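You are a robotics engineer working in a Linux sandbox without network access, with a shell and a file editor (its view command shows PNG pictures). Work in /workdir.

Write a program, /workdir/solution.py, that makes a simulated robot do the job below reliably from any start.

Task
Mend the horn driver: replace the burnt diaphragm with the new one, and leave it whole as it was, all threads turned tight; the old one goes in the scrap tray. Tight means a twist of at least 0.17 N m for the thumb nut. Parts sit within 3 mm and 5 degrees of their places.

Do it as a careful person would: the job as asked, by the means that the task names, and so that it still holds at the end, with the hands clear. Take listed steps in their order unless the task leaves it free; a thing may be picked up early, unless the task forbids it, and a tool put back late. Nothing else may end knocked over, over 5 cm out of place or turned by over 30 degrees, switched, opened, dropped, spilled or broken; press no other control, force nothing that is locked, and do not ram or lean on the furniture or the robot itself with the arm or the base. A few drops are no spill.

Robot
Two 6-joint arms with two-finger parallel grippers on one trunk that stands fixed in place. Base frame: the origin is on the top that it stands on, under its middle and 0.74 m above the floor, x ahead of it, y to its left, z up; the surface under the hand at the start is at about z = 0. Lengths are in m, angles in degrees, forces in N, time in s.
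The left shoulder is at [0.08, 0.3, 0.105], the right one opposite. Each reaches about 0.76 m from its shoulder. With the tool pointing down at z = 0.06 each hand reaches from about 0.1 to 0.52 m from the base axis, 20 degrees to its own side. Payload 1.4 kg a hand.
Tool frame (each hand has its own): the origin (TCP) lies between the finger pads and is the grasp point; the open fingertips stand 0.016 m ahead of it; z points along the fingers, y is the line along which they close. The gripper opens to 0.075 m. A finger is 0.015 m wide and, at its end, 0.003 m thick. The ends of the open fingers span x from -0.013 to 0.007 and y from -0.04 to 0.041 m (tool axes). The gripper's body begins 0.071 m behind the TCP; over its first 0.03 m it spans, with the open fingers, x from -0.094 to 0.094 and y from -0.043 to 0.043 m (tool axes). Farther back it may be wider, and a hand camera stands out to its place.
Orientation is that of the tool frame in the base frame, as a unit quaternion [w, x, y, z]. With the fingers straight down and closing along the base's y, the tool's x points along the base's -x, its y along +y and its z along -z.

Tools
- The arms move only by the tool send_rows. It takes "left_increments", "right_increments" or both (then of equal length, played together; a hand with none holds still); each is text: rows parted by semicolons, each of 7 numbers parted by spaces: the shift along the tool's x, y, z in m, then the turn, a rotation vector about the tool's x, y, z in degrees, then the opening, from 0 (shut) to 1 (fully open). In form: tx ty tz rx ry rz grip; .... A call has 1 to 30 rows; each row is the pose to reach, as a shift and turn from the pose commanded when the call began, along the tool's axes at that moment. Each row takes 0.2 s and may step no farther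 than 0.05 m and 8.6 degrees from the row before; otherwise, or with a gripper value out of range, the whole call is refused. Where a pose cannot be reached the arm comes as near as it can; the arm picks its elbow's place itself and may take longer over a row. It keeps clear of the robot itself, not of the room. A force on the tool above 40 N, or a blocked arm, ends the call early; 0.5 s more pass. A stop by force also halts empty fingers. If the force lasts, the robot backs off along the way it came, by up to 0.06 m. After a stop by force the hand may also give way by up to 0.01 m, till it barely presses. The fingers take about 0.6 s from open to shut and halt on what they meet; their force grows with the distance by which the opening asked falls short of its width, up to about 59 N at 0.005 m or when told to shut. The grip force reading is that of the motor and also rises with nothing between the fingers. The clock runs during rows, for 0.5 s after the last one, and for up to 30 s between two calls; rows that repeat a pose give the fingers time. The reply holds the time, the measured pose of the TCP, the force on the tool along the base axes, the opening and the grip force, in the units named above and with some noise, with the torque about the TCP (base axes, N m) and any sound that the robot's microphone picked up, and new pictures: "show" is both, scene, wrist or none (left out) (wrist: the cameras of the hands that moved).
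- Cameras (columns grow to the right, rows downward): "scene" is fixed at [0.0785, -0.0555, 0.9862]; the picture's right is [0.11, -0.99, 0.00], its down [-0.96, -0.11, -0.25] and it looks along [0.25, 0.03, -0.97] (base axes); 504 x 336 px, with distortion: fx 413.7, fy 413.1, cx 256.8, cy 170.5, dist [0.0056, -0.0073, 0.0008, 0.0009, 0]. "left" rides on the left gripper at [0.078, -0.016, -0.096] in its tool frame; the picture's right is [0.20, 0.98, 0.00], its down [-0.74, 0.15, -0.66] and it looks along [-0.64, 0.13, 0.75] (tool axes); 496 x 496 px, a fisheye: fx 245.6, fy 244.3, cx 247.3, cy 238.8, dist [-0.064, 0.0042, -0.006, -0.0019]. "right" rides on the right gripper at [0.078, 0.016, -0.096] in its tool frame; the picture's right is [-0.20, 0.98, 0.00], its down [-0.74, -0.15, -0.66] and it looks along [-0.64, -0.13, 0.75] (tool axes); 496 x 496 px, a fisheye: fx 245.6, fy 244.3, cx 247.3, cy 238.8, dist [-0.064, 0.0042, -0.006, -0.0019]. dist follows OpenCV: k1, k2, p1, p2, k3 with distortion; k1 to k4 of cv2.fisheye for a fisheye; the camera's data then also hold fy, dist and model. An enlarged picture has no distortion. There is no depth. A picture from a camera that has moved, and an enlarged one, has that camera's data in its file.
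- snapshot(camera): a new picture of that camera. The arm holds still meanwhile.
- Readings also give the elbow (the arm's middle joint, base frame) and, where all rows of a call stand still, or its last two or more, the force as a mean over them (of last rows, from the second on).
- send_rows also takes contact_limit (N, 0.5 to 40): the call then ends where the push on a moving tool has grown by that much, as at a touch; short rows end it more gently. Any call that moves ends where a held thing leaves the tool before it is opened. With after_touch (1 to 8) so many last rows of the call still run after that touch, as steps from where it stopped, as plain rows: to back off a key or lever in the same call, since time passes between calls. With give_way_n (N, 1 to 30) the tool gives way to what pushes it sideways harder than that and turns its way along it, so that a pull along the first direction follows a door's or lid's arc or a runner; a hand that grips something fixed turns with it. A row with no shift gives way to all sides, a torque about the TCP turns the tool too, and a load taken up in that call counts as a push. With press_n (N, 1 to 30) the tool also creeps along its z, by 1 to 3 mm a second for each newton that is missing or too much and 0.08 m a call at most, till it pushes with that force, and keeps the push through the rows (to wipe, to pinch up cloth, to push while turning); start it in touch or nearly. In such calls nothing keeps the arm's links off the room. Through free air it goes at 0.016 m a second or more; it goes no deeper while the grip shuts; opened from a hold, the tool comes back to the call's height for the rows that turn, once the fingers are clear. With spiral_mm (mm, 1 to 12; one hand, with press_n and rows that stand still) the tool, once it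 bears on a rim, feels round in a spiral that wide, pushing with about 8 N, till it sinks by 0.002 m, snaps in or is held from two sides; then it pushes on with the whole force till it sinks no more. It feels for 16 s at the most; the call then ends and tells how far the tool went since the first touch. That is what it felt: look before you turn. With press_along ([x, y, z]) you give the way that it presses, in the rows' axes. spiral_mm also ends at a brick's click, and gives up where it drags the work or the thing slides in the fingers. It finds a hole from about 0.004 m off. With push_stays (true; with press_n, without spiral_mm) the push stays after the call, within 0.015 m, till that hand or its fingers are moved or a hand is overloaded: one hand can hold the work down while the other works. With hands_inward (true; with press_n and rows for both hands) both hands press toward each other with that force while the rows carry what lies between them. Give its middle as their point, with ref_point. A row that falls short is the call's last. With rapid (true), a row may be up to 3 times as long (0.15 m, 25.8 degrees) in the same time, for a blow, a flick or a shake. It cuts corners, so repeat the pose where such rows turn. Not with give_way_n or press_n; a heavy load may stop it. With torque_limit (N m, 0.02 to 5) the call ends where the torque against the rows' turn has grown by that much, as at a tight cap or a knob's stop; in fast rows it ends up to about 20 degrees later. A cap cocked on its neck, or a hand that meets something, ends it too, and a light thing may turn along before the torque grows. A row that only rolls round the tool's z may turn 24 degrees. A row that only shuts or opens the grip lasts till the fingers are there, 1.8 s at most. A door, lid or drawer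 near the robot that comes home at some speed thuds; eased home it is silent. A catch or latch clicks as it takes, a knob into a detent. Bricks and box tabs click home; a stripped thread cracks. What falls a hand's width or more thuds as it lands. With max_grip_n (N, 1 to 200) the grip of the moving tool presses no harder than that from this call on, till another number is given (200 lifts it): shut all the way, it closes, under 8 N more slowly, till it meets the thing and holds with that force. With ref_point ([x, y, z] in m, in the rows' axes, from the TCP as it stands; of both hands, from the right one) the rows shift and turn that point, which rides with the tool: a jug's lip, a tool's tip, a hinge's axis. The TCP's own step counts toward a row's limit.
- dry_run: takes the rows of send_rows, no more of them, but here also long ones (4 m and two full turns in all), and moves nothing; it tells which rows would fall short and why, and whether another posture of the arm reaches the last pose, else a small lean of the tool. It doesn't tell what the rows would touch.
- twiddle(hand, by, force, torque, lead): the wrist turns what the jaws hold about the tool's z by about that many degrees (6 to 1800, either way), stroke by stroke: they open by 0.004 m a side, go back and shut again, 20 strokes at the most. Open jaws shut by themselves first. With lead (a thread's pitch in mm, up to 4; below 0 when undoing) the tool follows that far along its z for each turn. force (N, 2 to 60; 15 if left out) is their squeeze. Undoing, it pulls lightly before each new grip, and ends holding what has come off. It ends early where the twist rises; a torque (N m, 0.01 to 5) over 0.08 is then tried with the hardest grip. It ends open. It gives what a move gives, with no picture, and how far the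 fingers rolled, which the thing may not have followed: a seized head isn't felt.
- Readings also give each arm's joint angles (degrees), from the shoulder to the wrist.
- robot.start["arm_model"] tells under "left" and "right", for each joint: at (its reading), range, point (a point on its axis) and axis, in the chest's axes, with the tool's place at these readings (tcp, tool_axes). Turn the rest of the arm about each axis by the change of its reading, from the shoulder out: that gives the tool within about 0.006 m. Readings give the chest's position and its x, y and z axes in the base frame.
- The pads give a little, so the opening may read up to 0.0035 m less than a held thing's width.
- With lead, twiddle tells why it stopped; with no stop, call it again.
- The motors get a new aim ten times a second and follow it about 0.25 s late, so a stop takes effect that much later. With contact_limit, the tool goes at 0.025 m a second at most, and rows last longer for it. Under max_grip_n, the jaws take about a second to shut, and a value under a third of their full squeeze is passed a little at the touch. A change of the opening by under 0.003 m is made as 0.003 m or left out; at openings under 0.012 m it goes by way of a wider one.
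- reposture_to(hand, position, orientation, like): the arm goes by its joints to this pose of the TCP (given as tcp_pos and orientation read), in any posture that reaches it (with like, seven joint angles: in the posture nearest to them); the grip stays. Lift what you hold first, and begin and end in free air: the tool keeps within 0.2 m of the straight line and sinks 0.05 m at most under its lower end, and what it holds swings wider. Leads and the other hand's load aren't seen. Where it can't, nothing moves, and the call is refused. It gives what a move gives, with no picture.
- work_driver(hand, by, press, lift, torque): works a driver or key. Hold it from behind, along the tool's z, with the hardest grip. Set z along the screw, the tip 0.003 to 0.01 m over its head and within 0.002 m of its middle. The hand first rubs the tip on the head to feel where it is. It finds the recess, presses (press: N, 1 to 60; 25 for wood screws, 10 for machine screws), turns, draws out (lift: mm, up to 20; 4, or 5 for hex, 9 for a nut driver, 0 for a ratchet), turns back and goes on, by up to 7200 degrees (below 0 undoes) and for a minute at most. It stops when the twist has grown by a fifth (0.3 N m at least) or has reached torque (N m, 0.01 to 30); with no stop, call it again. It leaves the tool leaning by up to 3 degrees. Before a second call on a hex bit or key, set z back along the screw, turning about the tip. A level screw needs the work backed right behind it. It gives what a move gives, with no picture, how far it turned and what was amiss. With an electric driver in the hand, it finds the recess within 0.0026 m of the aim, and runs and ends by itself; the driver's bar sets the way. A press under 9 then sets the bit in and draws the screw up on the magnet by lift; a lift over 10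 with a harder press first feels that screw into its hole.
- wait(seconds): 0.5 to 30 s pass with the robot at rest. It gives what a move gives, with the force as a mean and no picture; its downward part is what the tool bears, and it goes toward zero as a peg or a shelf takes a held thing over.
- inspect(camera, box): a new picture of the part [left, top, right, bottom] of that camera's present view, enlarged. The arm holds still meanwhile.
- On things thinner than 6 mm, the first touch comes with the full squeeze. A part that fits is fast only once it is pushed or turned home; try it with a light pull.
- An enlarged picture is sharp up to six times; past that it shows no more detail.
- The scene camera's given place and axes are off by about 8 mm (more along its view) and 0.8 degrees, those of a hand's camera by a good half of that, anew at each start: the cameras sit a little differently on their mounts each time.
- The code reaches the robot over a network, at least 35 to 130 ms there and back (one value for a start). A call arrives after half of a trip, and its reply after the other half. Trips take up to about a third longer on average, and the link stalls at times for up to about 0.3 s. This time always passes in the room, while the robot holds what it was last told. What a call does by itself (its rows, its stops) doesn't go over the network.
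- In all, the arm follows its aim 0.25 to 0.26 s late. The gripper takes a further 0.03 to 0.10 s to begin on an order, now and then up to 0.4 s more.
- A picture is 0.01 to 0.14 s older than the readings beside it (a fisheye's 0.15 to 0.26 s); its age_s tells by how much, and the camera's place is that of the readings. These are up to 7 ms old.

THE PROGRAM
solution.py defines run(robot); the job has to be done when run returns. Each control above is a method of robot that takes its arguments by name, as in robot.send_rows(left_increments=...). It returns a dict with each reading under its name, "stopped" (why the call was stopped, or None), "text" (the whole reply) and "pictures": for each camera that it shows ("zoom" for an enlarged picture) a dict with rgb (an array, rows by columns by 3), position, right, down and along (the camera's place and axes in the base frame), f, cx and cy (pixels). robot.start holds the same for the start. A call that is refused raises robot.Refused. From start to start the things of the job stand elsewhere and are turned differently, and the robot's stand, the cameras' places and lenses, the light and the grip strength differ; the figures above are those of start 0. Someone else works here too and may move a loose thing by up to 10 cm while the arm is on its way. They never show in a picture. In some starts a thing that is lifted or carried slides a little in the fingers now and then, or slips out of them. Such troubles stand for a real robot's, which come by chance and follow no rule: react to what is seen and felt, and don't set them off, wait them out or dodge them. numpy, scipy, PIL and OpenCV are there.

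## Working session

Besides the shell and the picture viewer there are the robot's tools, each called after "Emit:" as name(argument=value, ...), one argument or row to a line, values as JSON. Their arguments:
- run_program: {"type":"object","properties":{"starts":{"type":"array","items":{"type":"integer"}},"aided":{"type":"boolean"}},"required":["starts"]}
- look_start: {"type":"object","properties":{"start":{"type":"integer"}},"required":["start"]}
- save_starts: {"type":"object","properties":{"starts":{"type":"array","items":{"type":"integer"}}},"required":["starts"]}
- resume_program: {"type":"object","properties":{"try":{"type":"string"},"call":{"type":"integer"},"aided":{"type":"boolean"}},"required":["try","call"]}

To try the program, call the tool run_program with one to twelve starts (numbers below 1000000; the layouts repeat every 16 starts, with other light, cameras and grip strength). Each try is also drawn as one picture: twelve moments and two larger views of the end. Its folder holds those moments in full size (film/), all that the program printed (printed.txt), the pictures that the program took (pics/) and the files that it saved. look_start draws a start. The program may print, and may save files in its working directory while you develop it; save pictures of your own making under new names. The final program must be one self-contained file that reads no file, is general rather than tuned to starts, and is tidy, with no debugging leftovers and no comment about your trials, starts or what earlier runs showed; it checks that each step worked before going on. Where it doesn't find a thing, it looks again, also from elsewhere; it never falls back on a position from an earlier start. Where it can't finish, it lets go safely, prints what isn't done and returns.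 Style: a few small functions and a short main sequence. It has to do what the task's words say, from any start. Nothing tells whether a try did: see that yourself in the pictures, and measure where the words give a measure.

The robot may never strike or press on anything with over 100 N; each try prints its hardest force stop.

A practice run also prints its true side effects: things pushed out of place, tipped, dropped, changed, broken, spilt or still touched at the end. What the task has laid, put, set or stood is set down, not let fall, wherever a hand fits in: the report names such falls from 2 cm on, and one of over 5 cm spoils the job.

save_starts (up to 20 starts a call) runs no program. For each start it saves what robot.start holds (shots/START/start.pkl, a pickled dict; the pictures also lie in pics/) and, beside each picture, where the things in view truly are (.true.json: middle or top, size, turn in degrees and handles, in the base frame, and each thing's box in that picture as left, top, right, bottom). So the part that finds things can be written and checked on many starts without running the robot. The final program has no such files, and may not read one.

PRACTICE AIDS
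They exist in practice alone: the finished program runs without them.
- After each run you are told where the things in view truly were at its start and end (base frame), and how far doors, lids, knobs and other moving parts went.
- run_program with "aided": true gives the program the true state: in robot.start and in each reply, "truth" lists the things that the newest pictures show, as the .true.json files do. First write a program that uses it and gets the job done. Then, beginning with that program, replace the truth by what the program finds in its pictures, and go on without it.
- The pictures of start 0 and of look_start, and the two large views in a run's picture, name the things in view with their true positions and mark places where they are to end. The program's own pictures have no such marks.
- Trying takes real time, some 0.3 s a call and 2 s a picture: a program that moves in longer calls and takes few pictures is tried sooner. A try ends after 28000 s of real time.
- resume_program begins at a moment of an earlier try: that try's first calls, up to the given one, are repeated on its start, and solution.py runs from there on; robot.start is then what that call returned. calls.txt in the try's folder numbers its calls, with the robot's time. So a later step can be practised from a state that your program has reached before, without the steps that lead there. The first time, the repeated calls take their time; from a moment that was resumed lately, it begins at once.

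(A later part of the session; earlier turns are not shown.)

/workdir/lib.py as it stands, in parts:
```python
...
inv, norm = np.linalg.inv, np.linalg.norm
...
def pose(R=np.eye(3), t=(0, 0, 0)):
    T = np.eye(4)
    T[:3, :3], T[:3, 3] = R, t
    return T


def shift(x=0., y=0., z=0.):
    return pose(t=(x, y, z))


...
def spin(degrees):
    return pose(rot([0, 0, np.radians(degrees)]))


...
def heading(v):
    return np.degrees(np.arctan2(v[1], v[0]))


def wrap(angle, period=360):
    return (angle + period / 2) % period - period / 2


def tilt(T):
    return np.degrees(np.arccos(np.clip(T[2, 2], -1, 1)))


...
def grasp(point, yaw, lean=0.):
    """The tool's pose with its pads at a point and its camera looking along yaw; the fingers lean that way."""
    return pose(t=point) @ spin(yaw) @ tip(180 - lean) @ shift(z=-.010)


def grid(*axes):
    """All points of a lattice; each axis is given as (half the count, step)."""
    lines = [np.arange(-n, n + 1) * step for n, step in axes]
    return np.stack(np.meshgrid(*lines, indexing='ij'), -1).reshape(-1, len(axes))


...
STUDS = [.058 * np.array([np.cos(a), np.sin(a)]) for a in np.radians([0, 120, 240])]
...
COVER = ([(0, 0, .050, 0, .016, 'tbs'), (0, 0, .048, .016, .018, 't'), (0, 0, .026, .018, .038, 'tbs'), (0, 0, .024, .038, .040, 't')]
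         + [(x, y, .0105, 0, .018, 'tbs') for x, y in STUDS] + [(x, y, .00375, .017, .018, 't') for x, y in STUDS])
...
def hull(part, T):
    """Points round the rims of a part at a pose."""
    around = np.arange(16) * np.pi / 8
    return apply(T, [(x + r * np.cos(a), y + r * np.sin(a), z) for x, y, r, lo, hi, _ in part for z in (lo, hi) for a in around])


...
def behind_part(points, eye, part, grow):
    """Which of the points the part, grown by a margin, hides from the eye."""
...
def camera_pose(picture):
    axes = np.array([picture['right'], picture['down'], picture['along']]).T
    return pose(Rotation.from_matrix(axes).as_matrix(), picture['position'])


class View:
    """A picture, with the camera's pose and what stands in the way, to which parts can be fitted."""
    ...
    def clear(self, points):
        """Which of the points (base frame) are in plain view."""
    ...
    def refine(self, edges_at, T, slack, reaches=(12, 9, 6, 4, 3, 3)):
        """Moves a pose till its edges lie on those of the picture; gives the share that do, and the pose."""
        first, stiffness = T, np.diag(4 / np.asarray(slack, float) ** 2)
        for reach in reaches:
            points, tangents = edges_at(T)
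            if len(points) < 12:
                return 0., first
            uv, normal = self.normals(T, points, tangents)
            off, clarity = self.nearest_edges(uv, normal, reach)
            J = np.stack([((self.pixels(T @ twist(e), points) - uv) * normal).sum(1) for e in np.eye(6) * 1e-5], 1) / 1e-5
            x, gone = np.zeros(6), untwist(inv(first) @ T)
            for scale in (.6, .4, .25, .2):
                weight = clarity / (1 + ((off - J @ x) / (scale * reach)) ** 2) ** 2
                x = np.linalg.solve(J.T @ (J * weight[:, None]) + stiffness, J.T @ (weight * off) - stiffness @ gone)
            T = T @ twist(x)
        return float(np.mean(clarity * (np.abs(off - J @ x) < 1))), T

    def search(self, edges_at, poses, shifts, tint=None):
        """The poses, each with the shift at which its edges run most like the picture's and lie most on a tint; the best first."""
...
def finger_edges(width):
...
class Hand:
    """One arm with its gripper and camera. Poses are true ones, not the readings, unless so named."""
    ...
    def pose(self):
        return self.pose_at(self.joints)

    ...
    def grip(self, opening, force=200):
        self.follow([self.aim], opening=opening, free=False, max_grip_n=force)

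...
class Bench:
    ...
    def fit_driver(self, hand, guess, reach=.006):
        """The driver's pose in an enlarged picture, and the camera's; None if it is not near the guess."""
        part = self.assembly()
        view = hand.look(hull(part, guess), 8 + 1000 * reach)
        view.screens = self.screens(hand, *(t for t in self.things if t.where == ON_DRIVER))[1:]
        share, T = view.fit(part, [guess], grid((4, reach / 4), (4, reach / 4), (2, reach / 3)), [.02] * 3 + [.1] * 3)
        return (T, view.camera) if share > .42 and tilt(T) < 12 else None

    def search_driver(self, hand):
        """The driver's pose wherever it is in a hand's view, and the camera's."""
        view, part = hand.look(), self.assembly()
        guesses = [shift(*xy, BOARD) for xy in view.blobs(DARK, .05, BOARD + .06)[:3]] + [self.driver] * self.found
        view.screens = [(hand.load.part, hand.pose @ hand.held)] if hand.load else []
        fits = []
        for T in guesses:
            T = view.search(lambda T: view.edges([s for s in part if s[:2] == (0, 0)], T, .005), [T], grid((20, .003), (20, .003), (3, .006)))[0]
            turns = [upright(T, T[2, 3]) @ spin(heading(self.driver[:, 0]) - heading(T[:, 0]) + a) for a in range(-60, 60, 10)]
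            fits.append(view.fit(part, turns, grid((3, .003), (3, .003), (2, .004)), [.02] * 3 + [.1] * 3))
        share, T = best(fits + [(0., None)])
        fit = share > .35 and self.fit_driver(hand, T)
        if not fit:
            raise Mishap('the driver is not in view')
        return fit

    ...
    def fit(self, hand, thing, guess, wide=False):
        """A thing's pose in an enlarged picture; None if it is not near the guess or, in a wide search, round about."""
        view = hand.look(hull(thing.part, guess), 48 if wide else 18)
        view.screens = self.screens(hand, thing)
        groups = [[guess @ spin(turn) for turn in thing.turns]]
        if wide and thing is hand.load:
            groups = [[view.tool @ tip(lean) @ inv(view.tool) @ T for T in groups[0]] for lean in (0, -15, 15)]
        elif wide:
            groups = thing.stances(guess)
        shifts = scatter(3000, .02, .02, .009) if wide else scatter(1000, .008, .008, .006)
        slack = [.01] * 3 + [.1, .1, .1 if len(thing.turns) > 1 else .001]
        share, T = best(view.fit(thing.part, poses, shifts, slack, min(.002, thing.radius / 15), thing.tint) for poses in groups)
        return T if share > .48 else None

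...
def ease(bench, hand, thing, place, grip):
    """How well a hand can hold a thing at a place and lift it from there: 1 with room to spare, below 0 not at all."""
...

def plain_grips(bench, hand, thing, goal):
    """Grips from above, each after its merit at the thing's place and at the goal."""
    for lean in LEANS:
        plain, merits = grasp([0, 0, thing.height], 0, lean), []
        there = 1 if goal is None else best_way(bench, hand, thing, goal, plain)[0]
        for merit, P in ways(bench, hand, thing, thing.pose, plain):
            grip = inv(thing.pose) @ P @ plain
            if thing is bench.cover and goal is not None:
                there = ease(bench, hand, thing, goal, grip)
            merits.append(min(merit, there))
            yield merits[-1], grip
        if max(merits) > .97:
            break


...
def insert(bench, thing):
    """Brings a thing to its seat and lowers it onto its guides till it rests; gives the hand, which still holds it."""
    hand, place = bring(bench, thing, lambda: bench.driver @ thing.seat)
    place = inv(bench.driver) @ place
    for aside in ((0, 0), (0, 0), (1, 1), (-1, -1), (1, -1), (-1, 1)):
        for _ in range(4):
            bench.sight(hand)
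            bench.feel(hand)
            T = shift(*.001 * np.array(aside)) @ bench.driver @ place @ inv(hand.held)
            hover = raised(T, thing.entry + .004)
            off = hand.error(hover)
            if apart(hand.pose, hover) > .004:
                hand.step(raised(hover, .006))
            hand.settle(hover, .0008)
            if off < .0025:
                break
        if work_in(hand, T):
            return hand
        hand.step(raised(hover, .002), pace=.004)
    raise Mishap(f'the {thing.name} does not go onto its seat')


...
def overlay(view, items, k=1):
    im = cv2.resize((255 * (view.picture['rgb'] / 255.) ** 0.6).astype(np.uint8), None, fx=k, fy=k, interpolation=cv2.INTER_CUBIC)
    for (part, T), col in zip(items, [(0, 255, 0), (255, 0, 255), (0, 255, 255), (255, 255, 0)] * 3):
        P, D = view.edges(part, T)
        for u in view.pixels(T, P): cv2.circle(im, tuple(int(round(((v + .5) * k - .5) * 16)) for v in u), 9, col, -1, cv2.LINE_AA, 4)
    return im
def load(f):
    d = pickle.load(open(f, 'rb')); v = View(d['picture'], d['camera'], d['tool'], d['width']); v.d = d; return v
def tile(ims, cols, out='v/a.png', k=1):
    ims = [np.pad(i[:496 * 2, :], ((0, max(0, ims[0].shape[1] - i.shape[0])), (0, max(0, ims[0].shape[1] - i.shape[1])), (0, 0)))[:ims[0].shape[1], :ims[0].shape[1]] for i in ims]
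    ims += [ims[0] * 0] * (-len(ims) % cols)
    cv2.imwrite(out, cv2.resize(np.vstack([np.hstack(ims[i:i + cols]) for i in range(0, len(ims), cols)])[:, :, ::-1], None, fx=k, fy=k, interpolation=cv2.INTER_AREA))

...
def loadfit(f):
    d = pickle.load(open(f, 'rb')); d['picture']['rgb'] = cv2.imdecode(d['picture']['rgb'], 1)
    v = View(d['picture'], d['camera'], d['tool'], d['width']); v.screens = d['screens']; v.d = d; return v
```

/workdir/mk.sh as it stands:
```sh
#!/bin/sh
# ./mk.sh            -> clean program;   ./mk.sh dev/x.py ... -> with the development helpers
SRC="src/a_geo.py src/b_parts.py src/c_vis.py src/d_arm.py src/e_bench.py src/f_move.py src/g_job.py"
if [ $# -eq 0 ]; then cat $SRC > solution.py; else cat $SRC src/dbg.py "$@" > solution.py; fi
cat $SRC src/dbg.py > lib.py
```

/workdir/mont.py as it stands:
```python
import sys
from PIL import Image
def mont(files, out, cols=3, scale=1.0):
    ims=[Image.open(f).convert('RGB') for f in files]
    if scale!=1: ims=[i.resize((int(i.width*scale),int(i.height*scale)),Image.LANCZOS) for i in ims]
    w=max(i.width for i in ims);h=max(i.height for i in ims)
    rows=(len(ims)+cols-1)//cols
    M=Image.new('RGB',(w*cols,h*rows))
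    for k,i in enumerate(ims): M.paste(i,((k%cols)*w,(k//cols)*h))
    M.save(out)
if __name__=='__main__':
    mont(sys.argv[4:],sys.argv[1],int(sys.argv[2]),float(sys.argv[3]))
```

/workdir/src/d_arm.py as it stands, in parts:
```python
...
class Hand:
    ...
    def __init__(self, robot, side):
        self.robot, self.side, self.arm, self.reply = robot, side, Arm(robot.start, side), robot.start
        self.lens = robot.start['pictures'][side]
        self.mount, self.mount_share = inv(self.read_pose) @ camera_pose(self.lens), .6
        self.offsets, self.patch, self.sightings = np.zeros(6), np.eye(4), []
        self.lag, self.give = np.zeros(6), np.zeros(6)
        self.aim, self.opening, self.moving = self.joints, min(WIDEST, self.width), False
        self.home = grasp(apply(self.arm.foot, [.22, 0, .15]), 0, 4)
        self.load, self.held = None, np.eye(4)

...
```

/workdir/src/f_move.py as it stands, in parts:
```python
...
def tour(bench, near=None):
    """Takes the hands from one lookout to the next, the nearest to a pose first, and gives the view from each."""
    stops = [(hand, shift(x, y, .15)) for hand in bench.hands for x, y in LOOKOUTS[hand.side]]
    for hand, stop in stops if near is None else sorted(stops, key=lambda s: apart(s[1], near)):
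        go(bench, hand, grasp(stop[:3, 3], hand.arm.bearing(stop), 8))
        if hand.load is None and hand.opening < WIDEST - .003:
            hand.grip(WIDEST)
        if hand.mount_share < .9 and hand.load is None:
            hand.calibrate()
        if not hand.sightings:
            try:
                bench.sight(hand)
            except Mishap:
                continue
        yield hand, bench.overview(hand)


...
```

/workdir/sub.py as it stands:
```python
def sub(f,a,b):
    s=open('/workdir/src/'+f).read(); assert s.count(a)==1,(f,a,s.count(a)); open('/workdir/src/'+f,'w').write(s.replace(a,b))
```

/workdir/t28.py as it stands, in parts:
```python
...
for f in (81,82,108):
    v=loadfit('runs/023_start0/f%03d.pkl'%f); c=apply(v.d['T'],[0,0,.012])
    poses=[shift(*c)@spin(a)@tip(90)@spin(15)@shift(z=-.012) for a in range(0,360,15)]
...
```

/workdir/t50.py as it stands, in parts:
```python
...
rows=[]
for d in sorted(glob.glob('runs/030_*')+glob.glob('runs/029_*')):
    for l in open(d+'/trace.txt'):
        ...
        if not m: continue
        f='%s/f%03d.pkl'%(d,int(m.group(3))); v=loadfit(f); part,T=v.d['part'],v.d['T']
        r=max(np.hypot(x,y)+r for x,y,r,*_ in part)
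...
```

```bash
cd /workdir && sed -n '1,/STEP 2/p' runs/030_start0/trace.txt | cut -c1-140 | grep -v " cal \| tray None"; sed -n '/STEP 7/,/STEP 10/p' runs/030_start0/trace.txt | grep -v "stroke\|grip \|  note\|wiggle [3-6]" | cut -c1-150
```

```text
   0    0 == STEP 1 survey None
   7    9   DRIVER [288.1 -9.2 12.0] t0.0 y3.8
   7    9   sight l f4 0.74 [-6.5 7.1 -2.7] [ 0.24  6.13 -0.21]
   9    9   fit new diaphragm lost f6 0.53 d[-10.4 16.6 8.3] [359.6 340.6 20.3] t20.9 y40.0
   9    9   note new diaphragm on the bench [359.6 340.6 20.3] t20.9 y40.0
  24   33   sight r f11 0.81 [-18.3 -3.5 1.3] [ 1.93 -3.06  1.22]
  25   33   tray [316.0 -264.0 12.0] t0.0 y90.0
  34   49 == CP 1 call 34
  34   49 == STEP 2 take_off thumb nut 1
 310  529 == STEP 7 put_on new diaphragm
 310  529  plan new diaphragm l turn -1 lean 4 [359.6 340.6 20.3] t20.9 y40.0
 316  537   fit new diaphragm on the bench f40 0.08 None
 317  537   fit new diaphragm on the bench f42 0.12 None
 317  537  MISHAP the new diaphragm is not where it was
 323  544  RECOVERED l [356.3 343.0 70.9] F[-0.6  0.6  1.1] Tz-0.01 w75.0  r [276.4 -299.9 161.8] F[0.4 0.1 0.3] Tz0.01 w74.8 
 328  549   fit new diaphragm lost f44 0.37 None
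 329  549   fit new diaphragm lost f45 0.97 d[-17.6 -8.0 -2.5] [136.4 124.0 9.5] t0.5 y-0.0
 329  549  plan new diaphragm l turn 25 lean 0 [136.4 124.0 9.5] t0.0 y-0.0
 334  557   fit new diaphragm on the bench f47 0.91 d[-0.0 -5.7 4.0] [136.3 118.3 13.4] t0.6 y-0.0
 341  564   fit new diaphragm in the hand f48 0.92 d[-1.5 -0.2 0.0] [134.7 118.0 27.5] t0.3 y0.1
 341  564   held [-0.3 0.1 16.9] [ 0.65 -0.56] l [134.6 118.1 44.4] F[-0.4  0.3 -1.4] Tz-0.03 w56.9 
 345  570   sight l f49 0.73 [1.4 -1.2 1.0] [ 0.41  0.07 -0.3 ]
 346  570   fit new diaphragm in the hand f50 0.96 d[0.0 -0.0 -0.0] [289.3 -11.2 102.1] t0.5 y13.2
 346  570   held [-0.3 0.1 17.0] [ 0.63 -0.57] l [289.3 -11.0 119.1] F[-0.8  2.3 -1.1] Tz-0.02 w56.9 
 353  576   sight l f51 0.75 [0.8 0.0 -0.3] [-0.    0.09 -0.12]
 354  576   fit new diaphragm in the hand f52 0.97 d[-0.0 0.0 0.1] [288.0 -8.9 68.5] t0.2 y13.1
 354  576   held [-0.3 0.1 16.9] [ 0.62 -0.58] l [288.0 -8.8 85.4] F[1.  1.1 1. ] Tz-0.01 w56.9 
 359  581   lower -0.2 from [-0.0 0.3 10.5] to [0.9 -0.2 -0.2] l [289.0 -9.3 74.7] F[ 1.9 -2.9  3.4] Tz-0.01 w56.9 
 364  585   sight l f53 0.71 [-1.1 -0.5 -0.6] [-0.46 -0.37 -0.41]
 365  585   fit new diaphragm on the driver f54 1.00 d[0.6 -0.0 -0.4] [288.7 -9.2 57.6] t0.5 y3.8
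 365  585 == CP 7 call 365
 365  585 == STEP 8 put_on back cover
 365  585  plan back cover l turn 0 lean 0 [313.6 179.4 12.0] t0.0 y31.4
 371  593   fit back cover on the bench f55 0.84 d[-1.4 -1.8 -0.9] [312.2 177.6 11.1] t0.7 y32.2
 378  602   fit back cover in the hand f56 0.90 d[0.0 1.0 0.4] [312.4 179.4 42.7] t0.9 y32.8
 378  602   held [-0.2 0.3 34.8] [ 0.43 -0.6 ] l [312.6 178.9 77.5] F[-0.3  0.  -3.4] Tz0.00 w51.4 
 382  608   sight l f57 0.53 [-3.4 2.4 0.3] [ 0.25 -1.7   0.02]
 383  608   fit back cover in the hand f58 0.88 d[-0.0 -0.0 -0.0] [285.1 -12.3 101.4] t2.8 y3.9
 383  608   held [-0.2 0.3 34.8] [ 0.41 -0.6 ] l [284.4 -10.7 136.2] F[-0.4  1.4 -3.2] Tz0.02 w51.4 
 391  615   sight l f59 0.55 [2.6 -1.8 0.4] [ 0.1   1.39 -0.01]
 392  615   fit back cover in the hand f60 0.86 d[0.1 -0.2 -0.0] [292.4 -9.9 89.4] t0.3 y3.9
 392  615   held [-0.4 0.3 34.9] [ 0.78 -0.57] l [292.5 -10.1 124.2] F[ 0.8 -0.9 -2.6] Tz-0.01 w51.4 
 399  621   sight l f61 0.53 [-1.3 2.5 -0.9] [-0.02 -1.65  0.01]
 400  621   fit back cover in the hand f62 0.87 d[0.0 -0.0 0.0] [287.1 -6.9 90.3] t1.2 y3.7
 400  621   held [-0.4 0.3 34.8] [ 0.78 -0.57] l [286.7 -6.3 125.1] F[ 0.4 -0.5 -2.8] Tz0.01 w51.4 
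 405  626  MISHAP the left hand does not get where it should
 410  632  RECOVERED l [290.2 -13.2 123.4] F[ 0.9 -1.5 -2.4] Tz-0.03 w51.4  r [272.8 -301.2 162.9] F[0.7 1.3 0.6] Tz0.03 w74.8 
 414  637  set_down [306.0 188.0 12.0] t0.0 y32.2
 417  640   fit back cover in the hand f63 0.90 d[-0.3 0.1 0.1] [306.1 193.4 45.0] t0.6 y32.0
 417  640   held [-0.4 0.3 34.8] [ 0.76 -0.59] l [306.1 193.1 79.9] F[ 0.1  1.2 -1.7] Tz-0.01 w51.4 
 423  647   lower -5.6 from [-0.9 0.5 8.8] to [-1.1 -0.3 -5.6] l [305.0 187.7 41.2] F[ 1.2 -2.4  7.2] Tz-0.06 w51.4 
 428  651   fit back cover on the bench f64 0.83 d[1.0 0.5 1.6] [305.8 188.2 8.0] t1.4 y32.7
 428  651  plan back cover l turn 0 lean 4 [305.8 188.2 8.0] t0.0 y32.7
 434  658   fit back cover on the bench f65 0.84 d[0.9 -0.4 -0.7] [306.7 187.8 7.3] t1.5 y32.7
 441  666   fit back cover in the hand f66 0.90 d[-0.5 -0.1 -0.0] [305.3 188.7 37.4] t1.0 y32.4
 441  666   held [2.2 0.0 35.3] [-2.05 -0.16] l [305.6 188.6 72.8] F[ 0.2  0.  -3.3] Tz0.01 w51.4 
 445  673   sight l f67 0.56 [1.2 -2.6 1.7] [ 0.25  1.58 -1.48]
 446  673   fit back cover in the hand f68 0.86 d[0.0 0.0 -0.0] [291.4 -15.2 100.7] t0.8 y5.2
 446  673   held [2.2 0.1 35.3] [-2.04 -0.15] l [292.4 -16.2 136.0] F[-1.4  2.2 -4.3] Tz-0.01 w51.4 
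 451  677   sight l f69 0.69 [0.9 0.3 -1.6] [ 0.36  0.74 -0.02]
 452  677   fit back cover in the hand f70 0.86 d[0.0 0.0 0.0] [289.0 -8.9 90.4] t0.6 y3.8
 452  677   held [2.2 0.1 35.3] [-2.04 -0.15] l [289.9 -9.9 125.8] F[ 1.3 -2.4 -2.1] Tz0.02 w51.4 
 456  682   lower 29.4 from [-0.4 0.2 34.1] to [-0.6 -0.4 29.4] l [288.0 -10.4 122.8] F[ 1.2 -2.2  1.5] Tz-0.05 w51.4 
 457  686   wiggle 2.0 [0.5 -0.0 4.0]
 462  701   wiggle 7.0 [2.8 4.5 3.1]
 465  704   sight l f71 0.69 [0.8 -0.1 0.2] [-0.16 -0.14  0.01]
 466  704   fit back cover in the hand f72 0.87 d[-0.5 0.5 0.2] [289.1 -9.2 98.2] t0.3 y3.4
 466  704   held [2.9 -0.0 35.1] [-3.3   0.01] l [289.7 -10.0 133.3] F[-1.3  1.9 -3.4] Tz0.00 w51.4 
 470  707   sight l f73 0.70 [-0.7 0.1 -0.6] [ 0.16  0.04 -0.01]
 471  707   fit back cover in the hand f74 0.87 d[-0.0 0.0 -0.0] [287.2 -9.1 91.1] t0.2 y3.6
 471  707   held [2.9 -0.0 35.1] [-3.29  0.02] l [287.8 -9.7 126.3] F[ 1.  -1.1 -2.1] Tz0.04 w51.4 
 478  714   lower 28.2 from [0.3 -0.3 34.0] to [-0.9 -0.1 28.2] l [287.7 -10.0 121.4] F[ 0.6 -2.9  2.6] Tz0.01 w51.4 
 479  718   wiggle 2.0 [-0.6 0.1 3.4]
 484  733   wiggle 7.0 [0.3 4.9 4.2]
 487  736   sight l f75 0.67 [-0.2 -0.4 0.8] [ 0.2  -0.06 -0.01]
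 488  736   fit back cover in the hand f76 0.86 d[-0.2 0.3 0.1] [284.8 -9.3 95.2] t0.8 y3.6
 488  736   held [3.3 0.0 35.0] [-3.99 -0.07] l [285.7 -10.2 130.4] F[-1.   1.2 -3.6] Tz-0.03 w51.4 
 496  743   sight l f77 0.71 [0.3 0.3 -0.5] [-0.12  0.16  0.01]
 497  743   fit back cover in the hand f78 0.86 d[0.0 -0.0 0.0] [289.6 -7.6 90.8] t0.2 y3.8
 497  743   held [3.3 0.0 35.0] [-3.99 -0.07] l [290.1 -8.3 126.0] F[ 0.7 -0.5 -2.1] Tz0.03 w51.4 
 500  746   lower 29.7 from [0.5 0.5 32.8] to [0.6 -0.3 29.7] l [290.2 -9.1 122.9] F[ 1.6 -3.2  3.5] Tz0.02 w51.4 
 501  750   wiggle 2.0 [1.3 -0.4 2.7]
 506  766   wiggle 7.0 [3.1 2.7 2.6]
 509  768   sight l f79 0.71 [-0.1 -0.3 0.6] [-0.09 -0.13  0.11]
 510  768   fit back cover in the hand f80 0.85 d[-0.4 0.5 0.1] [288.5 -8.4 93.9] t1.1 y3.0
 510  768   held [3.9 0.0 34.8] [-5.26 -0.15] l [289.5 -9.4 128.9] F[-0.5  1.7 -3.1] Tz-0.03 w51.2 
 519  776   lower 29.3 from [0.2 -0.9 36.4] to [-0.0 -0.2 29.3] l [287.5 -10.9 122.4] F[ 0.8 -2.3  2.5] Tz0.03 w51.2 
 520  780   wiggle 2.0 [0.2 0.0 3.1]
 525  796   wiggle 7.0 [2.7 4.5 3.6]
 528  798   sight l f81 0.70 [0.1 0.2 0.1] [-0.01  0.02  0.  ]
 529  798   fit back cover in the hand f82 0.84 d[-0.3 0.4 -0.0] [285.9 -9.4 94.8] t1.0 y3.5
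 529  798   held [4.5 0.0 34.8] [-6.35 -0.15] l [286.7 -10.1 129.9] F[-0.8  1.2 -3.3] Tz-0.04 w51.2 
 535  803   sight l f83 0.70 [-0.1 0.3 -0.7] [ 0.23 -0.01  1.65]
 536  803   fit back cover in the hand f84 0.86 d[-0.0 0.0 -0.0] [289.6 -9.8 92.6] t0.3 y2.0
 536  803   held [4.5 0.0 34.8] [-6.35 -0.14] l [289.9 -10.3 127.7] F[-0.2 -1.8 -1.9] Tz0.00 w51.2 
 548  815   lower -1.0 from [-0.1 0.0 34.0] to [-1.1 1.3 -1.0] l [288.4 -9.3 92.1] F[ 1.6 -1.3  4.6] Tz-0.01 w51.2 
 553  819   sight l f85 0.77 [-0.5 -0.1 1.0] [-0.06 -0.21 -0.38]
 554  819   fit back cover on the driver f86 0.82 d[-0.1 0.0 -0.1] [288.0 -9.2 57.9] t0.3 y3.7
 554  819 == CP 8 call 554
 554  819 == STEP 9 screw_on thumb nut 1
 554  819  plan thumb nut 1 r turn 0 lean 12 [161.3 -81.4 13.3] t0.0 y14.2
 560  833   fit thumb nut 1 on the bench f87 0.79 d[1.3 -1.0 -0.2] [162.6 -82.4 13.1] t0.3 y14.0
 569  841   fit thumb nut 1 in the hand f88 0.82 d[0.6 0.9 -0.1] [162.5 -80.7 32.7] t0.3 y15.9
 569  841   held [1.1 -0.0 21.4] [-12.05  -0.19] r [161.1 -83.8 53.9] F[-0.2 -0.2 -1.8] Tz-0.01 w23.5 
 573  847   sight r f89 0.79 [0.5 0.9 1.1] [-0.22 -0.01 -0.79]
 574  847   fit thumb nut 1 in the hand f90 0.91 d[-0.1 -0.0 0.1] [345.7 -3.5 114.3] t0.0 y-2.9
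 574  847   held [1.2 -0.0 21.3] [-12.05  -0.19] r [343.3 -5.9 135.4] F[-0.5 -1.2 -2.4] Tz-0.02 w23.5 
 578  851   sight r f91 0.73 [0.2 -0.4 -0.5] [-0.02 -0.06  0.09]
 579  851   fit thumb nut 1 in the hand f92 0.92 d[0.0 -0.0 0.0] [345.7 -5.2 90.3] t0.3 y-3.4
 579  851   held [1.2 -0.0 21.3] [-12.06  -0.13] r [343.4 -7.6 111.4] F[0.6 0.9 0. ] Tz0.00 w23.5 
 583  855   lower 12.4 from [-0.3 -0.5 17.0] to [0.6 -0.6 12.4] r [344.2 -8.3 109.5] F[1.4 2.3 1.4] Tz-0.03 w23.5 
 584  858   wiggle 2.0 [1.6 -0.3 6.0]
 589  874   wiggle 7.0 [2.8 5.8 7.2]
 592  876   sight r f93 0.74 [0.5 -0.4 0.4] [ 0.04 -0.   -0.05]
 593  876   fit thumb nut 1 in the hand f94 0.90 d[0.0 -0.0 0.1] [348.3 -5.9 96.7] t0.5 y-2.1
 593  876   held [1.1 -0.0 21.2] [-12.43   0.03] r [345.8 -8.3 117.6] F[1.8 2.  1.2] Tz-0.02 w23.3 
 598  881   lower 11.9 from [0.5 -0.6 16.8] to [-0.2 -0.9 11.9] r [343.2 -8.7 108.8] F[0.9 0.5 2.1] Tz0.01 w23.3 
 599  885   wiggle 2.0 [-0.4 2.1 3.6]
 604  900   wiggle 7.0 [1.9 6.4 4.2]
 607  903   sight r f95 0.72 [-1.0 -0.8 0.3] [-0.02  0.18 -0.09]
 608  903   fit thumb nut 1 in the hand f96 0.89 d[-0.0 -0.1 -0.0] [344.7 -7.0 95.0] t0.9 y-2.4
 608  903   held [1.2 -0.1 21.2] [-13.27   0.19] r [342.1 -9.3 115.9] F[-0.1  0.4 -0.7] Tz0.00 w23.3 
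 615  908   sight r f97 0.71 [-0.1 0.1 -0.1] [-0.14  0.09 -0.07]
 616  908   fit thumb nut 1 in the hand f98 0.90 d[-0.0 -0.0 0.0] [346.4 -5.1 88.9] t0.4 y-3.7
 616  908   held [1.3 -0.1 21.2] [-13.28   0.18] r [343.8 -7.5 109.8] F[-1.7 -0.7  0. ] Tz-0.02 w23.3 
 620  912   lower 12.2 from [0.8 -0.2 15.8] to [-0.2 1.0 12.2] r [344.0 -5.9 109.1] F[2.2 0.4 3. ] Tz0.02 w23.3 
 621  916   wiggle 2.0 [-0.1 0.9 2.6]
 626  925   lower 6.6 from [-0.7 1.0 10.4] to [-1.6 -0.3 6.6] r [342.7 -7.2 103.5] F[2.3 3.  3.9] Tz-0.12 w22.5 
 654 1059   STOP r [343.2 -4.9 97.0] F[0.2 0.7 0.2] Tz0.00 w23.7 stopped in row 18 (right hand): the torque grew by the amount asked; the commanded po
 669 1070   drag 0.04   wind True -28 -> -73 r [344.0 -3.9 97.2] F[-1.9 -2.8 -0.1] Tz0.47 w22.5 
 674 1075   sight r f99 0.74 [0.2 0.5 -0.1] [ 0.07  0.09 -0.12]
 675 1075   fit thumb nut 1 on the driver f100 0.81 d[0.2 0.8 0.2] [346.2 -4.6 76.2] t0.3 y14.0
 675 1075 == CP 9 call 675
 675 1075 == STEP 10 screw_on thumb nut 2
```

```bash
cd /workdir && R=runs/030_start0; python3 mont.py v/a.png 4 1 $R/f057.jpg $R/f059.jpg $R/f067.jpg $R/f069.jpg $R/f081.jpg $R/f083.jpg $R/f084.jpg $R/f006.jpg
```

```text
(no output)
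```

View /workdir/v/a.png

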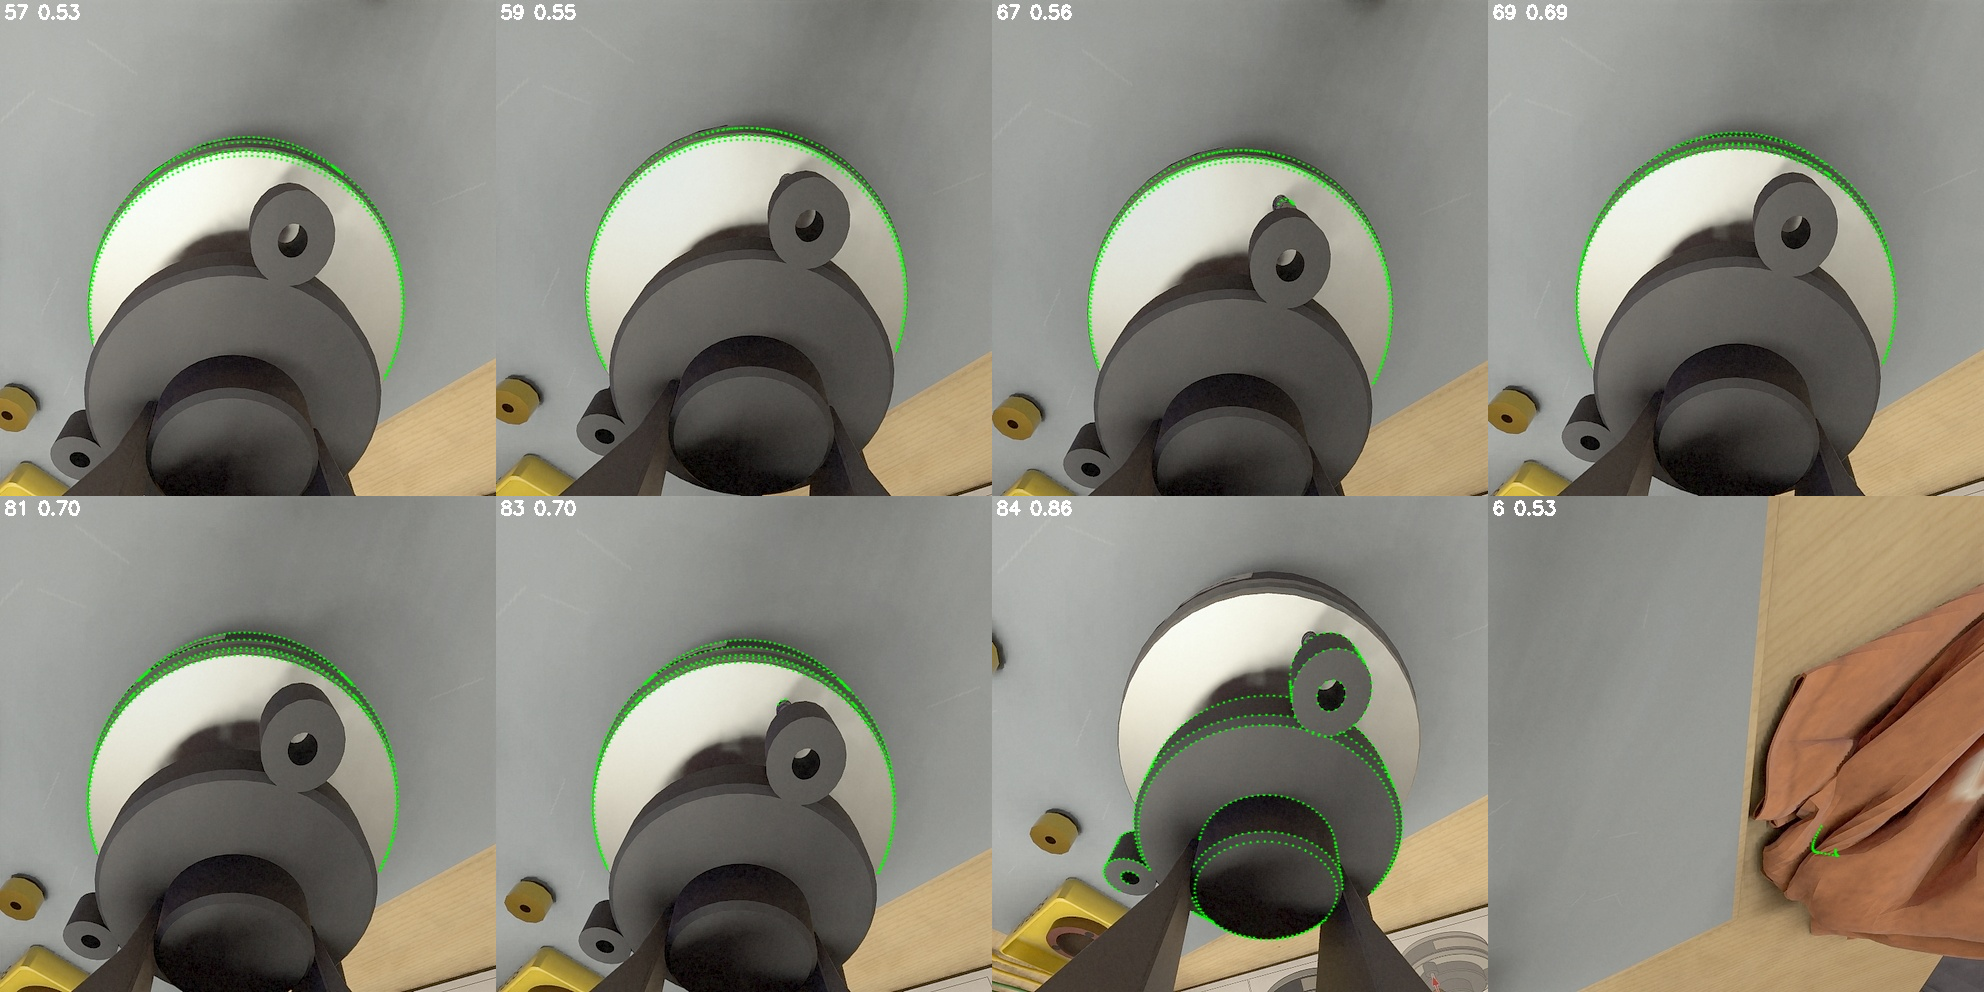

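```bash
cd /workdir && cat > t51.py <<'EOF'
from lib import *
import glob,re,sys
ims=[]
for d in sorted(glob.glob('runs/030_*'))[1:]+['runs/023_start0']:
    s=open(d+'/trace.txt').read(); s=s[s.index('STEP 8'):s.index('CP 8')]
    f=re.findall(r'sight . f(\d+) (\S+) (.*)',s[:s.index(' lower ')]); print(d,re.findall('plan.*',s)[0][:40],f)
    v=loadfit('%s/f%03d.pkl'%(d,int(f[-1][0]))); e=(inv(v.d['T'])@v.camera)[:3,3]; print('   eye',wrap(heading(e),120),norm(e[:2]),e[2])
    ims.append(overlay(v,[(v.d['part'],v.d['T'])]))
tile(ims,3,k=.9)
EOF
python3 t51.py
```

```text
runs/030_start1 plan back cover r turn 0 lean 8 [211.7 - [('58', '0.76', '[0.1 0.2 -0.0] [-0.26  0.31  0.25]'), ('60', '0.74', '[0.5 -0.6 0.5] [ 0.1  -0.18  0.74]')]
   eye 16.96306142667241 0.0952820984593692 0.19558702663074098
runs/030_start2 plan back cover l turn 0 lean 8 [302.0 1 [('53', '0.71', '[-0.3 0.2 -0.4] [0.8  0.13 0.38]'), ('55', '0.73', '[-0.0 0.2 -0.7] [-0.19  0.19  0.26]')]
   eye 27.104290303978246 0.09350079623156622 0.2038430674182419
runs/030_start3 plan back cover l turn 0 lean 16 [274.6  [('56', '0.71', '[0.3 -0.5 -1.3] [0.2  0.38 0.26]'), ('58', '0.72', '[-0.1 0.1 -0.3] [-0.31 -0.02  0.  ]')]
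   eye 38.8641004461108 0.1168473464043834 0.1897360521000929
runs/030_start4 plan back cover l turn 0 lean 8 [255.1 1 [('50', '0.73', '[-1.2 0.4 -0.7] [-0.32  0.02  0.05]'), ('52', '0.76', '[-0.5 -0.0 -0.2] [ 0.2   0.   -0.03]')]
   eye 7.288857903570346 0.0953190066977286 0.19273262434076976
runs/030_start5 plan back cover l turn 0 lean 8 [254.1 1 [('50', '0.72', '[-0.7 -0.5 -0.8] [-0.01  0.63 -0.  ]'), ('52', '0.72', '[0.1 0.3 -0.0] [ 0.13 -0.03 -0.02]')]
   eye -5.729069779954642 0.08785169266482108 0.19428253685303296
runs/023_start0 plan back cover l turn 0 lean 0 [309.9 1 [('22', '0.72', '[-1.2 -0.3 -0.5] [-0.44  0.06  0.01]'), ('24', '0.73', '[0.6 0.5 -0.2] [ 0.16 -0.01 -0.  ]'), ('26', '0.70', '[0.5 -0.1 -0.6] [ 0.08 -0.13 -0.01]'), ('28', '0.71', '[-0.2 -0.2 0.7] [-0.08 -0.03  0.  ]'), ('30', '0.72', '[-0.1 -0.0 -0.9] [0.09 0.04 0.  ]')]
   eye 13.971818423802972 0.07927284077303955 0.20840375325372362
```

View /workdir/v/a.png

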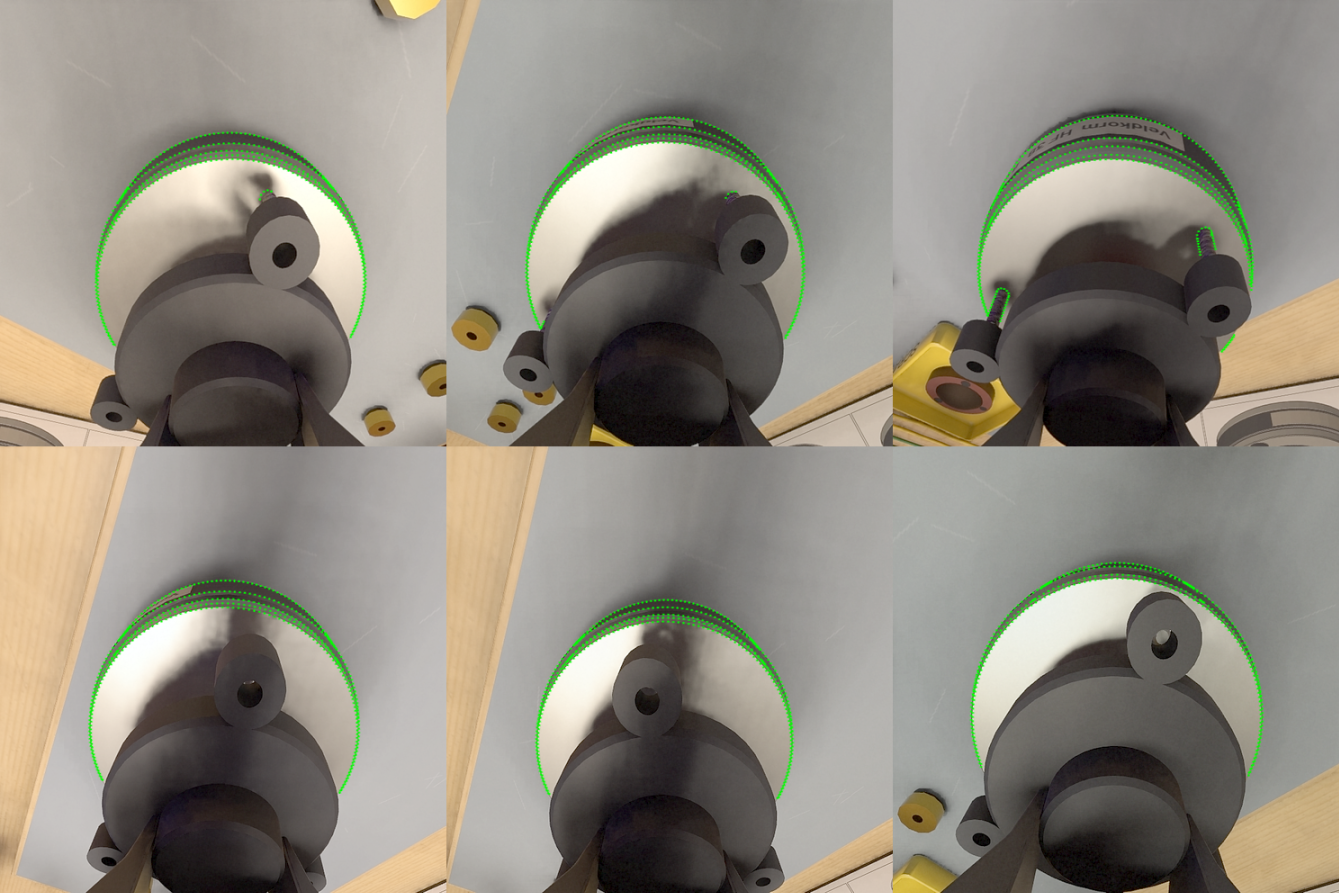

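```bash
cd /workdir && cat > t52.py <<'EOF'
import glob,re,sys,numpy as np
np.set_printoptions(precision=1,suppress=True)
for d in sorted(sum([glob.glob('runs/%s*'%a) for a in sys.argv[1:]],[])):
    s=open(d+'/trace.txt').read()
    for k in (9,10,11):
        if 'CP %d'%k not in s: continue
        t=s[s.index('STEP %d'%k):s.index('CP %d'%k)]
        st=np.array([[float(x) for x in m.split()] for m in re.findall(r'stroke \S+ \S+ \[(.*?)\]',t)])
        lo=re.findall(r'lower (\S+) from \[.*?\] to \[(\S+ \S+) \S+\]',t)
        print(d[5:],k,re.findall(r'plan thumb nut \d (\S+ turn \S+ lean \S+)',t)[-1],'stroke',st[:,:2].mean(0),re.findall(r'stroke (\S+)',t)[0],lo)
EOF
python3 t52.py 030
```

```text
030_start0 9 r turn 0 lean 12 stroke [-0.2  0.5] -85 [('12.4', '0.6 -0.6'), ('11.9', '-0.2 -0.9'), ('12.2', '-0.2 1.0'), ('6.6', '-1.6 -0.3')]
030_start0 10 l turn 0 lean 4 stroke [-0.7  0.2] -90 [('5.9', '-0.0 0.1')]
030_start0 11 r turn 25 lean 0 stroke [ 1.7 -1.2] -90 [('6.4', '0.4 0.4')]
030_start1 9 l turn 0 lean 12 stroke [-1.9 -2.2] -80 [('6.5', '-0.5 -0.3')]
030_start1 10 l turn 0 lean 0 stroke [-0.1 -2.8] -90 [('6.0', '0.7 -0.9')]
030_start1 11 r turn 0 lean 0 stroke [ 2.1 -0.9] -90 [('6.0', '0.8 -0.2')]
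030_start2 9 r turn 0 lean 4 stroke [-0.9  0.2] -90 [('6.5', '-0.6 0.8')]
030_start2 10 r turn 0 lean 4 stroke [-0.5 -0.6] -90 [('12.3', '1.1 2.1'), ('6.5', '-0.9 0.3')]
030_start2 11 r turn 0 lean 8 stroke [-1.   0.6] -90 [('11.5', '0.8 0.6'), ('5.8', '-0.6 1.1')]
030_start3 9 r turn 0 lean 4 stroke [ 0.2 -1.6] -90 [('11.6', '-1.4 0.8'), ('11.3', '-2.5 -1.9'), ('5.7', '-0.7 -0.9')]
030_start3 10 l turn 0 lean 8 stroke [-2.1 -0.8] -90 [('12.4', '-0.0 0.7'), ('6.3', '-0.8 -0.6')]
030_start3 11 r turn 0 lean 0 stroke [ 1.6 -2.3] -90 [('11.6', '0.7 0.9'), ('5.8', '0.9 -0.6')]
030_start4 9 r turn 0 lean 0 stroke [ 0.7 -0.8] -90 [('5.6', '0.8 0.7')]
030_start4 10 r turn -25 lean 0 stroke [-0.6 -0.6] -90 [('11.6', '0.6 -1.3'), ('5.6', '0.7 0.3')]
030_start4 11 r turn 0 lean 0 stroke [-1.  -0.6] -90 [('12.3', '-0.3 1.0'), ('6.5', '0.5 -0.1')]
```

```bash
cd /workdir && python3 - <<'EOF'
from sub import sub
sub('c_vis.py','''        """Moves a pose till its edges lie on those of the picture; gives the share that do, and the pose."""''','''        """Moves a pose till its edges lie on those of the picture; gives the share that do in their worst direction, and the pose."""''')
sub('c_vis.py','''        return float(np.mean(clarity * (np.abs(off - J @ x) < 1))), T''','''        met = clarity * (np.abs(off - J @ x) < 1)
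        return np.linalg.eigvals(np.linalg.solve(normal.T @ normal + np.eye(2) / 10, normal.T @ (normal * met[:, None]))).real.min(), T''')
sub('e_bench.py','''        return T if share > .48 else None''','''        return T if share > .45 and view.clear(hull(thing.part, T)).mean() > .3 else None''')
sub('e_bench.py','if share > .42 and tilt(T) < 12','if share > .38 and tilt(T) < 12')
sub('e_bench.py','fit = share > .35 and','fit = share > .3 and')
sub('f_move.py','''def plain_grips(''','''def stud_view(hand, grip):
    """How much of the studs the camera sees past the cover, when that hovers over them in a grip."""
    studs = np.array([(x, y, -depth) for x, y in STUDS for depth in np.arange(.005, .035, .004)])
    return np.mean(~behind_part(studs, (grip @ hand.mount)[:3, 3], COVER, .002))


def plain_grips(''')
sub('f_move.py','''                there = ease(bench, hand, thing, goal, grip)''','''                there = min(ease(bench, hand, thing, goal, grip), .3 + 2.5 * stud_view(hand, grip))''')
sub('g_job.py','''    for aside in ((0, 0), (0, 0), (1, 1), (-1, -1), (1, -1), (-1, 1)):''','''    for x, y, turn in ((0, 0, 0), (0, 0, 0), (1, 1, 1), (-1, -1, -1), (1, -1, -1), (-1, 1, 1)):''')
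sub('g_job.py','''shift(*.001 * np.array(aside)) @ bench.driver @ place @ inv(hand.held)''','''shift(.001 * x, .001 * y) @ bench.driver @ place @ spin(turn) @ inv(hand.held)''')
EOF
./mk.sh; cat > t53.py <<'EOF'
from lib import *
import glob,json,re
for k in range(6):
    st=pickle.load(open('shots/%d/start.pkl'%k,'rb'))
    class R: start=st
    h=Hand(R,'left'); f=sorted(glob.glob('runs/030_start%d/pics/*zoom.json'%k))[0]
    p=json.load(open(f)); p['rgb']=cv2.imread(f[:-4]+'png')[:,:,::-1]
    if k==0: print(p.keys(), f)
    cam=camera_pose(p); v=View(p,cam,cam@inv(h.mount),.075); e=finger_edges(.075)
    T=v.search(lambda T:e,[v.tool],grid((9,.001),(9,.001),(5,.003))@cam[:3,:3].T)[0]
    print(k,'%.2f'%v.refine(lambda T:e,T,[.02]*3+[.001]*3)[0],re.findall(r'cal . (\S+)',open('runs/030_start%d/trace.txt'%k).read()))
for lean in (0,8,16,24): print(lean,np.array([stud_view(h,grasp([0,0,.027],a,lean)) for a in range(180,300,10)]))
m=[]
for r in pickle.load(open('rows.pkl','rb')):
    if r[0]!='driver' and r[2]>.48:
        v=loadfit(r[1]); m.append((round(v.clear(hull(v.d['part'],v.d['T'])).mean(),2),r[0],r[1][5:]))
print(sorted(m)[:6])
EOF
python3 t53.py
```

```text
dict_keys(['position', 'right', 'down', 'along', 'f', 'cx', 'cy', 'age_s', 'rgb']) runs/030_start0/pics/006_zoom.json
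0 0.96 ['0.98', '0.93']
1 0.95 ['0.97', '0.68', '0.80', '0.80', '0.80', '0.80']
2 0.94 ['0.95', '0.92']
3 0.91 ['0.94', '1.00']
4 0.93 ['0.96', '0.76', '0.76', '0.78', '0.78', '0.78']
5 0.63 ['0.71', '0.72', '0.78', '0.78', '0.80', '0.80', '0.90']
0 [0.   0.   0.   0.   0.08 0.08 0.08 0.   0.   0.   0.   0.  ]
8 [0.   0.   0.   0.17 0.21 0.25 0.21 0.17 0.   0.   0.   0.  ]
16 [0.   0.   0.04 0.29 0.29 0.33 0.29 0.33 0.08 0.   0.   0.  ]
24 [0.08 0.08 0.12 0.42 0.38 0.42 0.42 0.38 0.38 0.12 0.08 0.08]
[(np.float64(0.05), 'new diaphragm lost', '030_start0/f006.pkl'), (np.float64(0.1), 'new diaphragm lost', '030_start5/f006.pkl'), (np.float64(0.17), 'new diaphragm lost', '030_start0/f045.pkl'), (np.float64(0.3), 'new diaphragm lost', '030_start2/f006.pkl'), (np.float64(0.39), 'thumb nut 1 lost', '030_start5/f080.pkl'), (np.float64(0.39), 'thumb nut 1 lost', '030_start5/f089.pkl')]
```

```bash
cd /workdir && python3 - <<'EOF'
from sub import sub
sub('d_arm.py','camera_pose(self.lens), .6','camera_pose(self.lens), .5')
sub('f_move.py','hand.mount_share < .9 ','hand.mount_share < .87 ')
EOF
./mk.sh dev/trace.py
```

```text
(no output)
```

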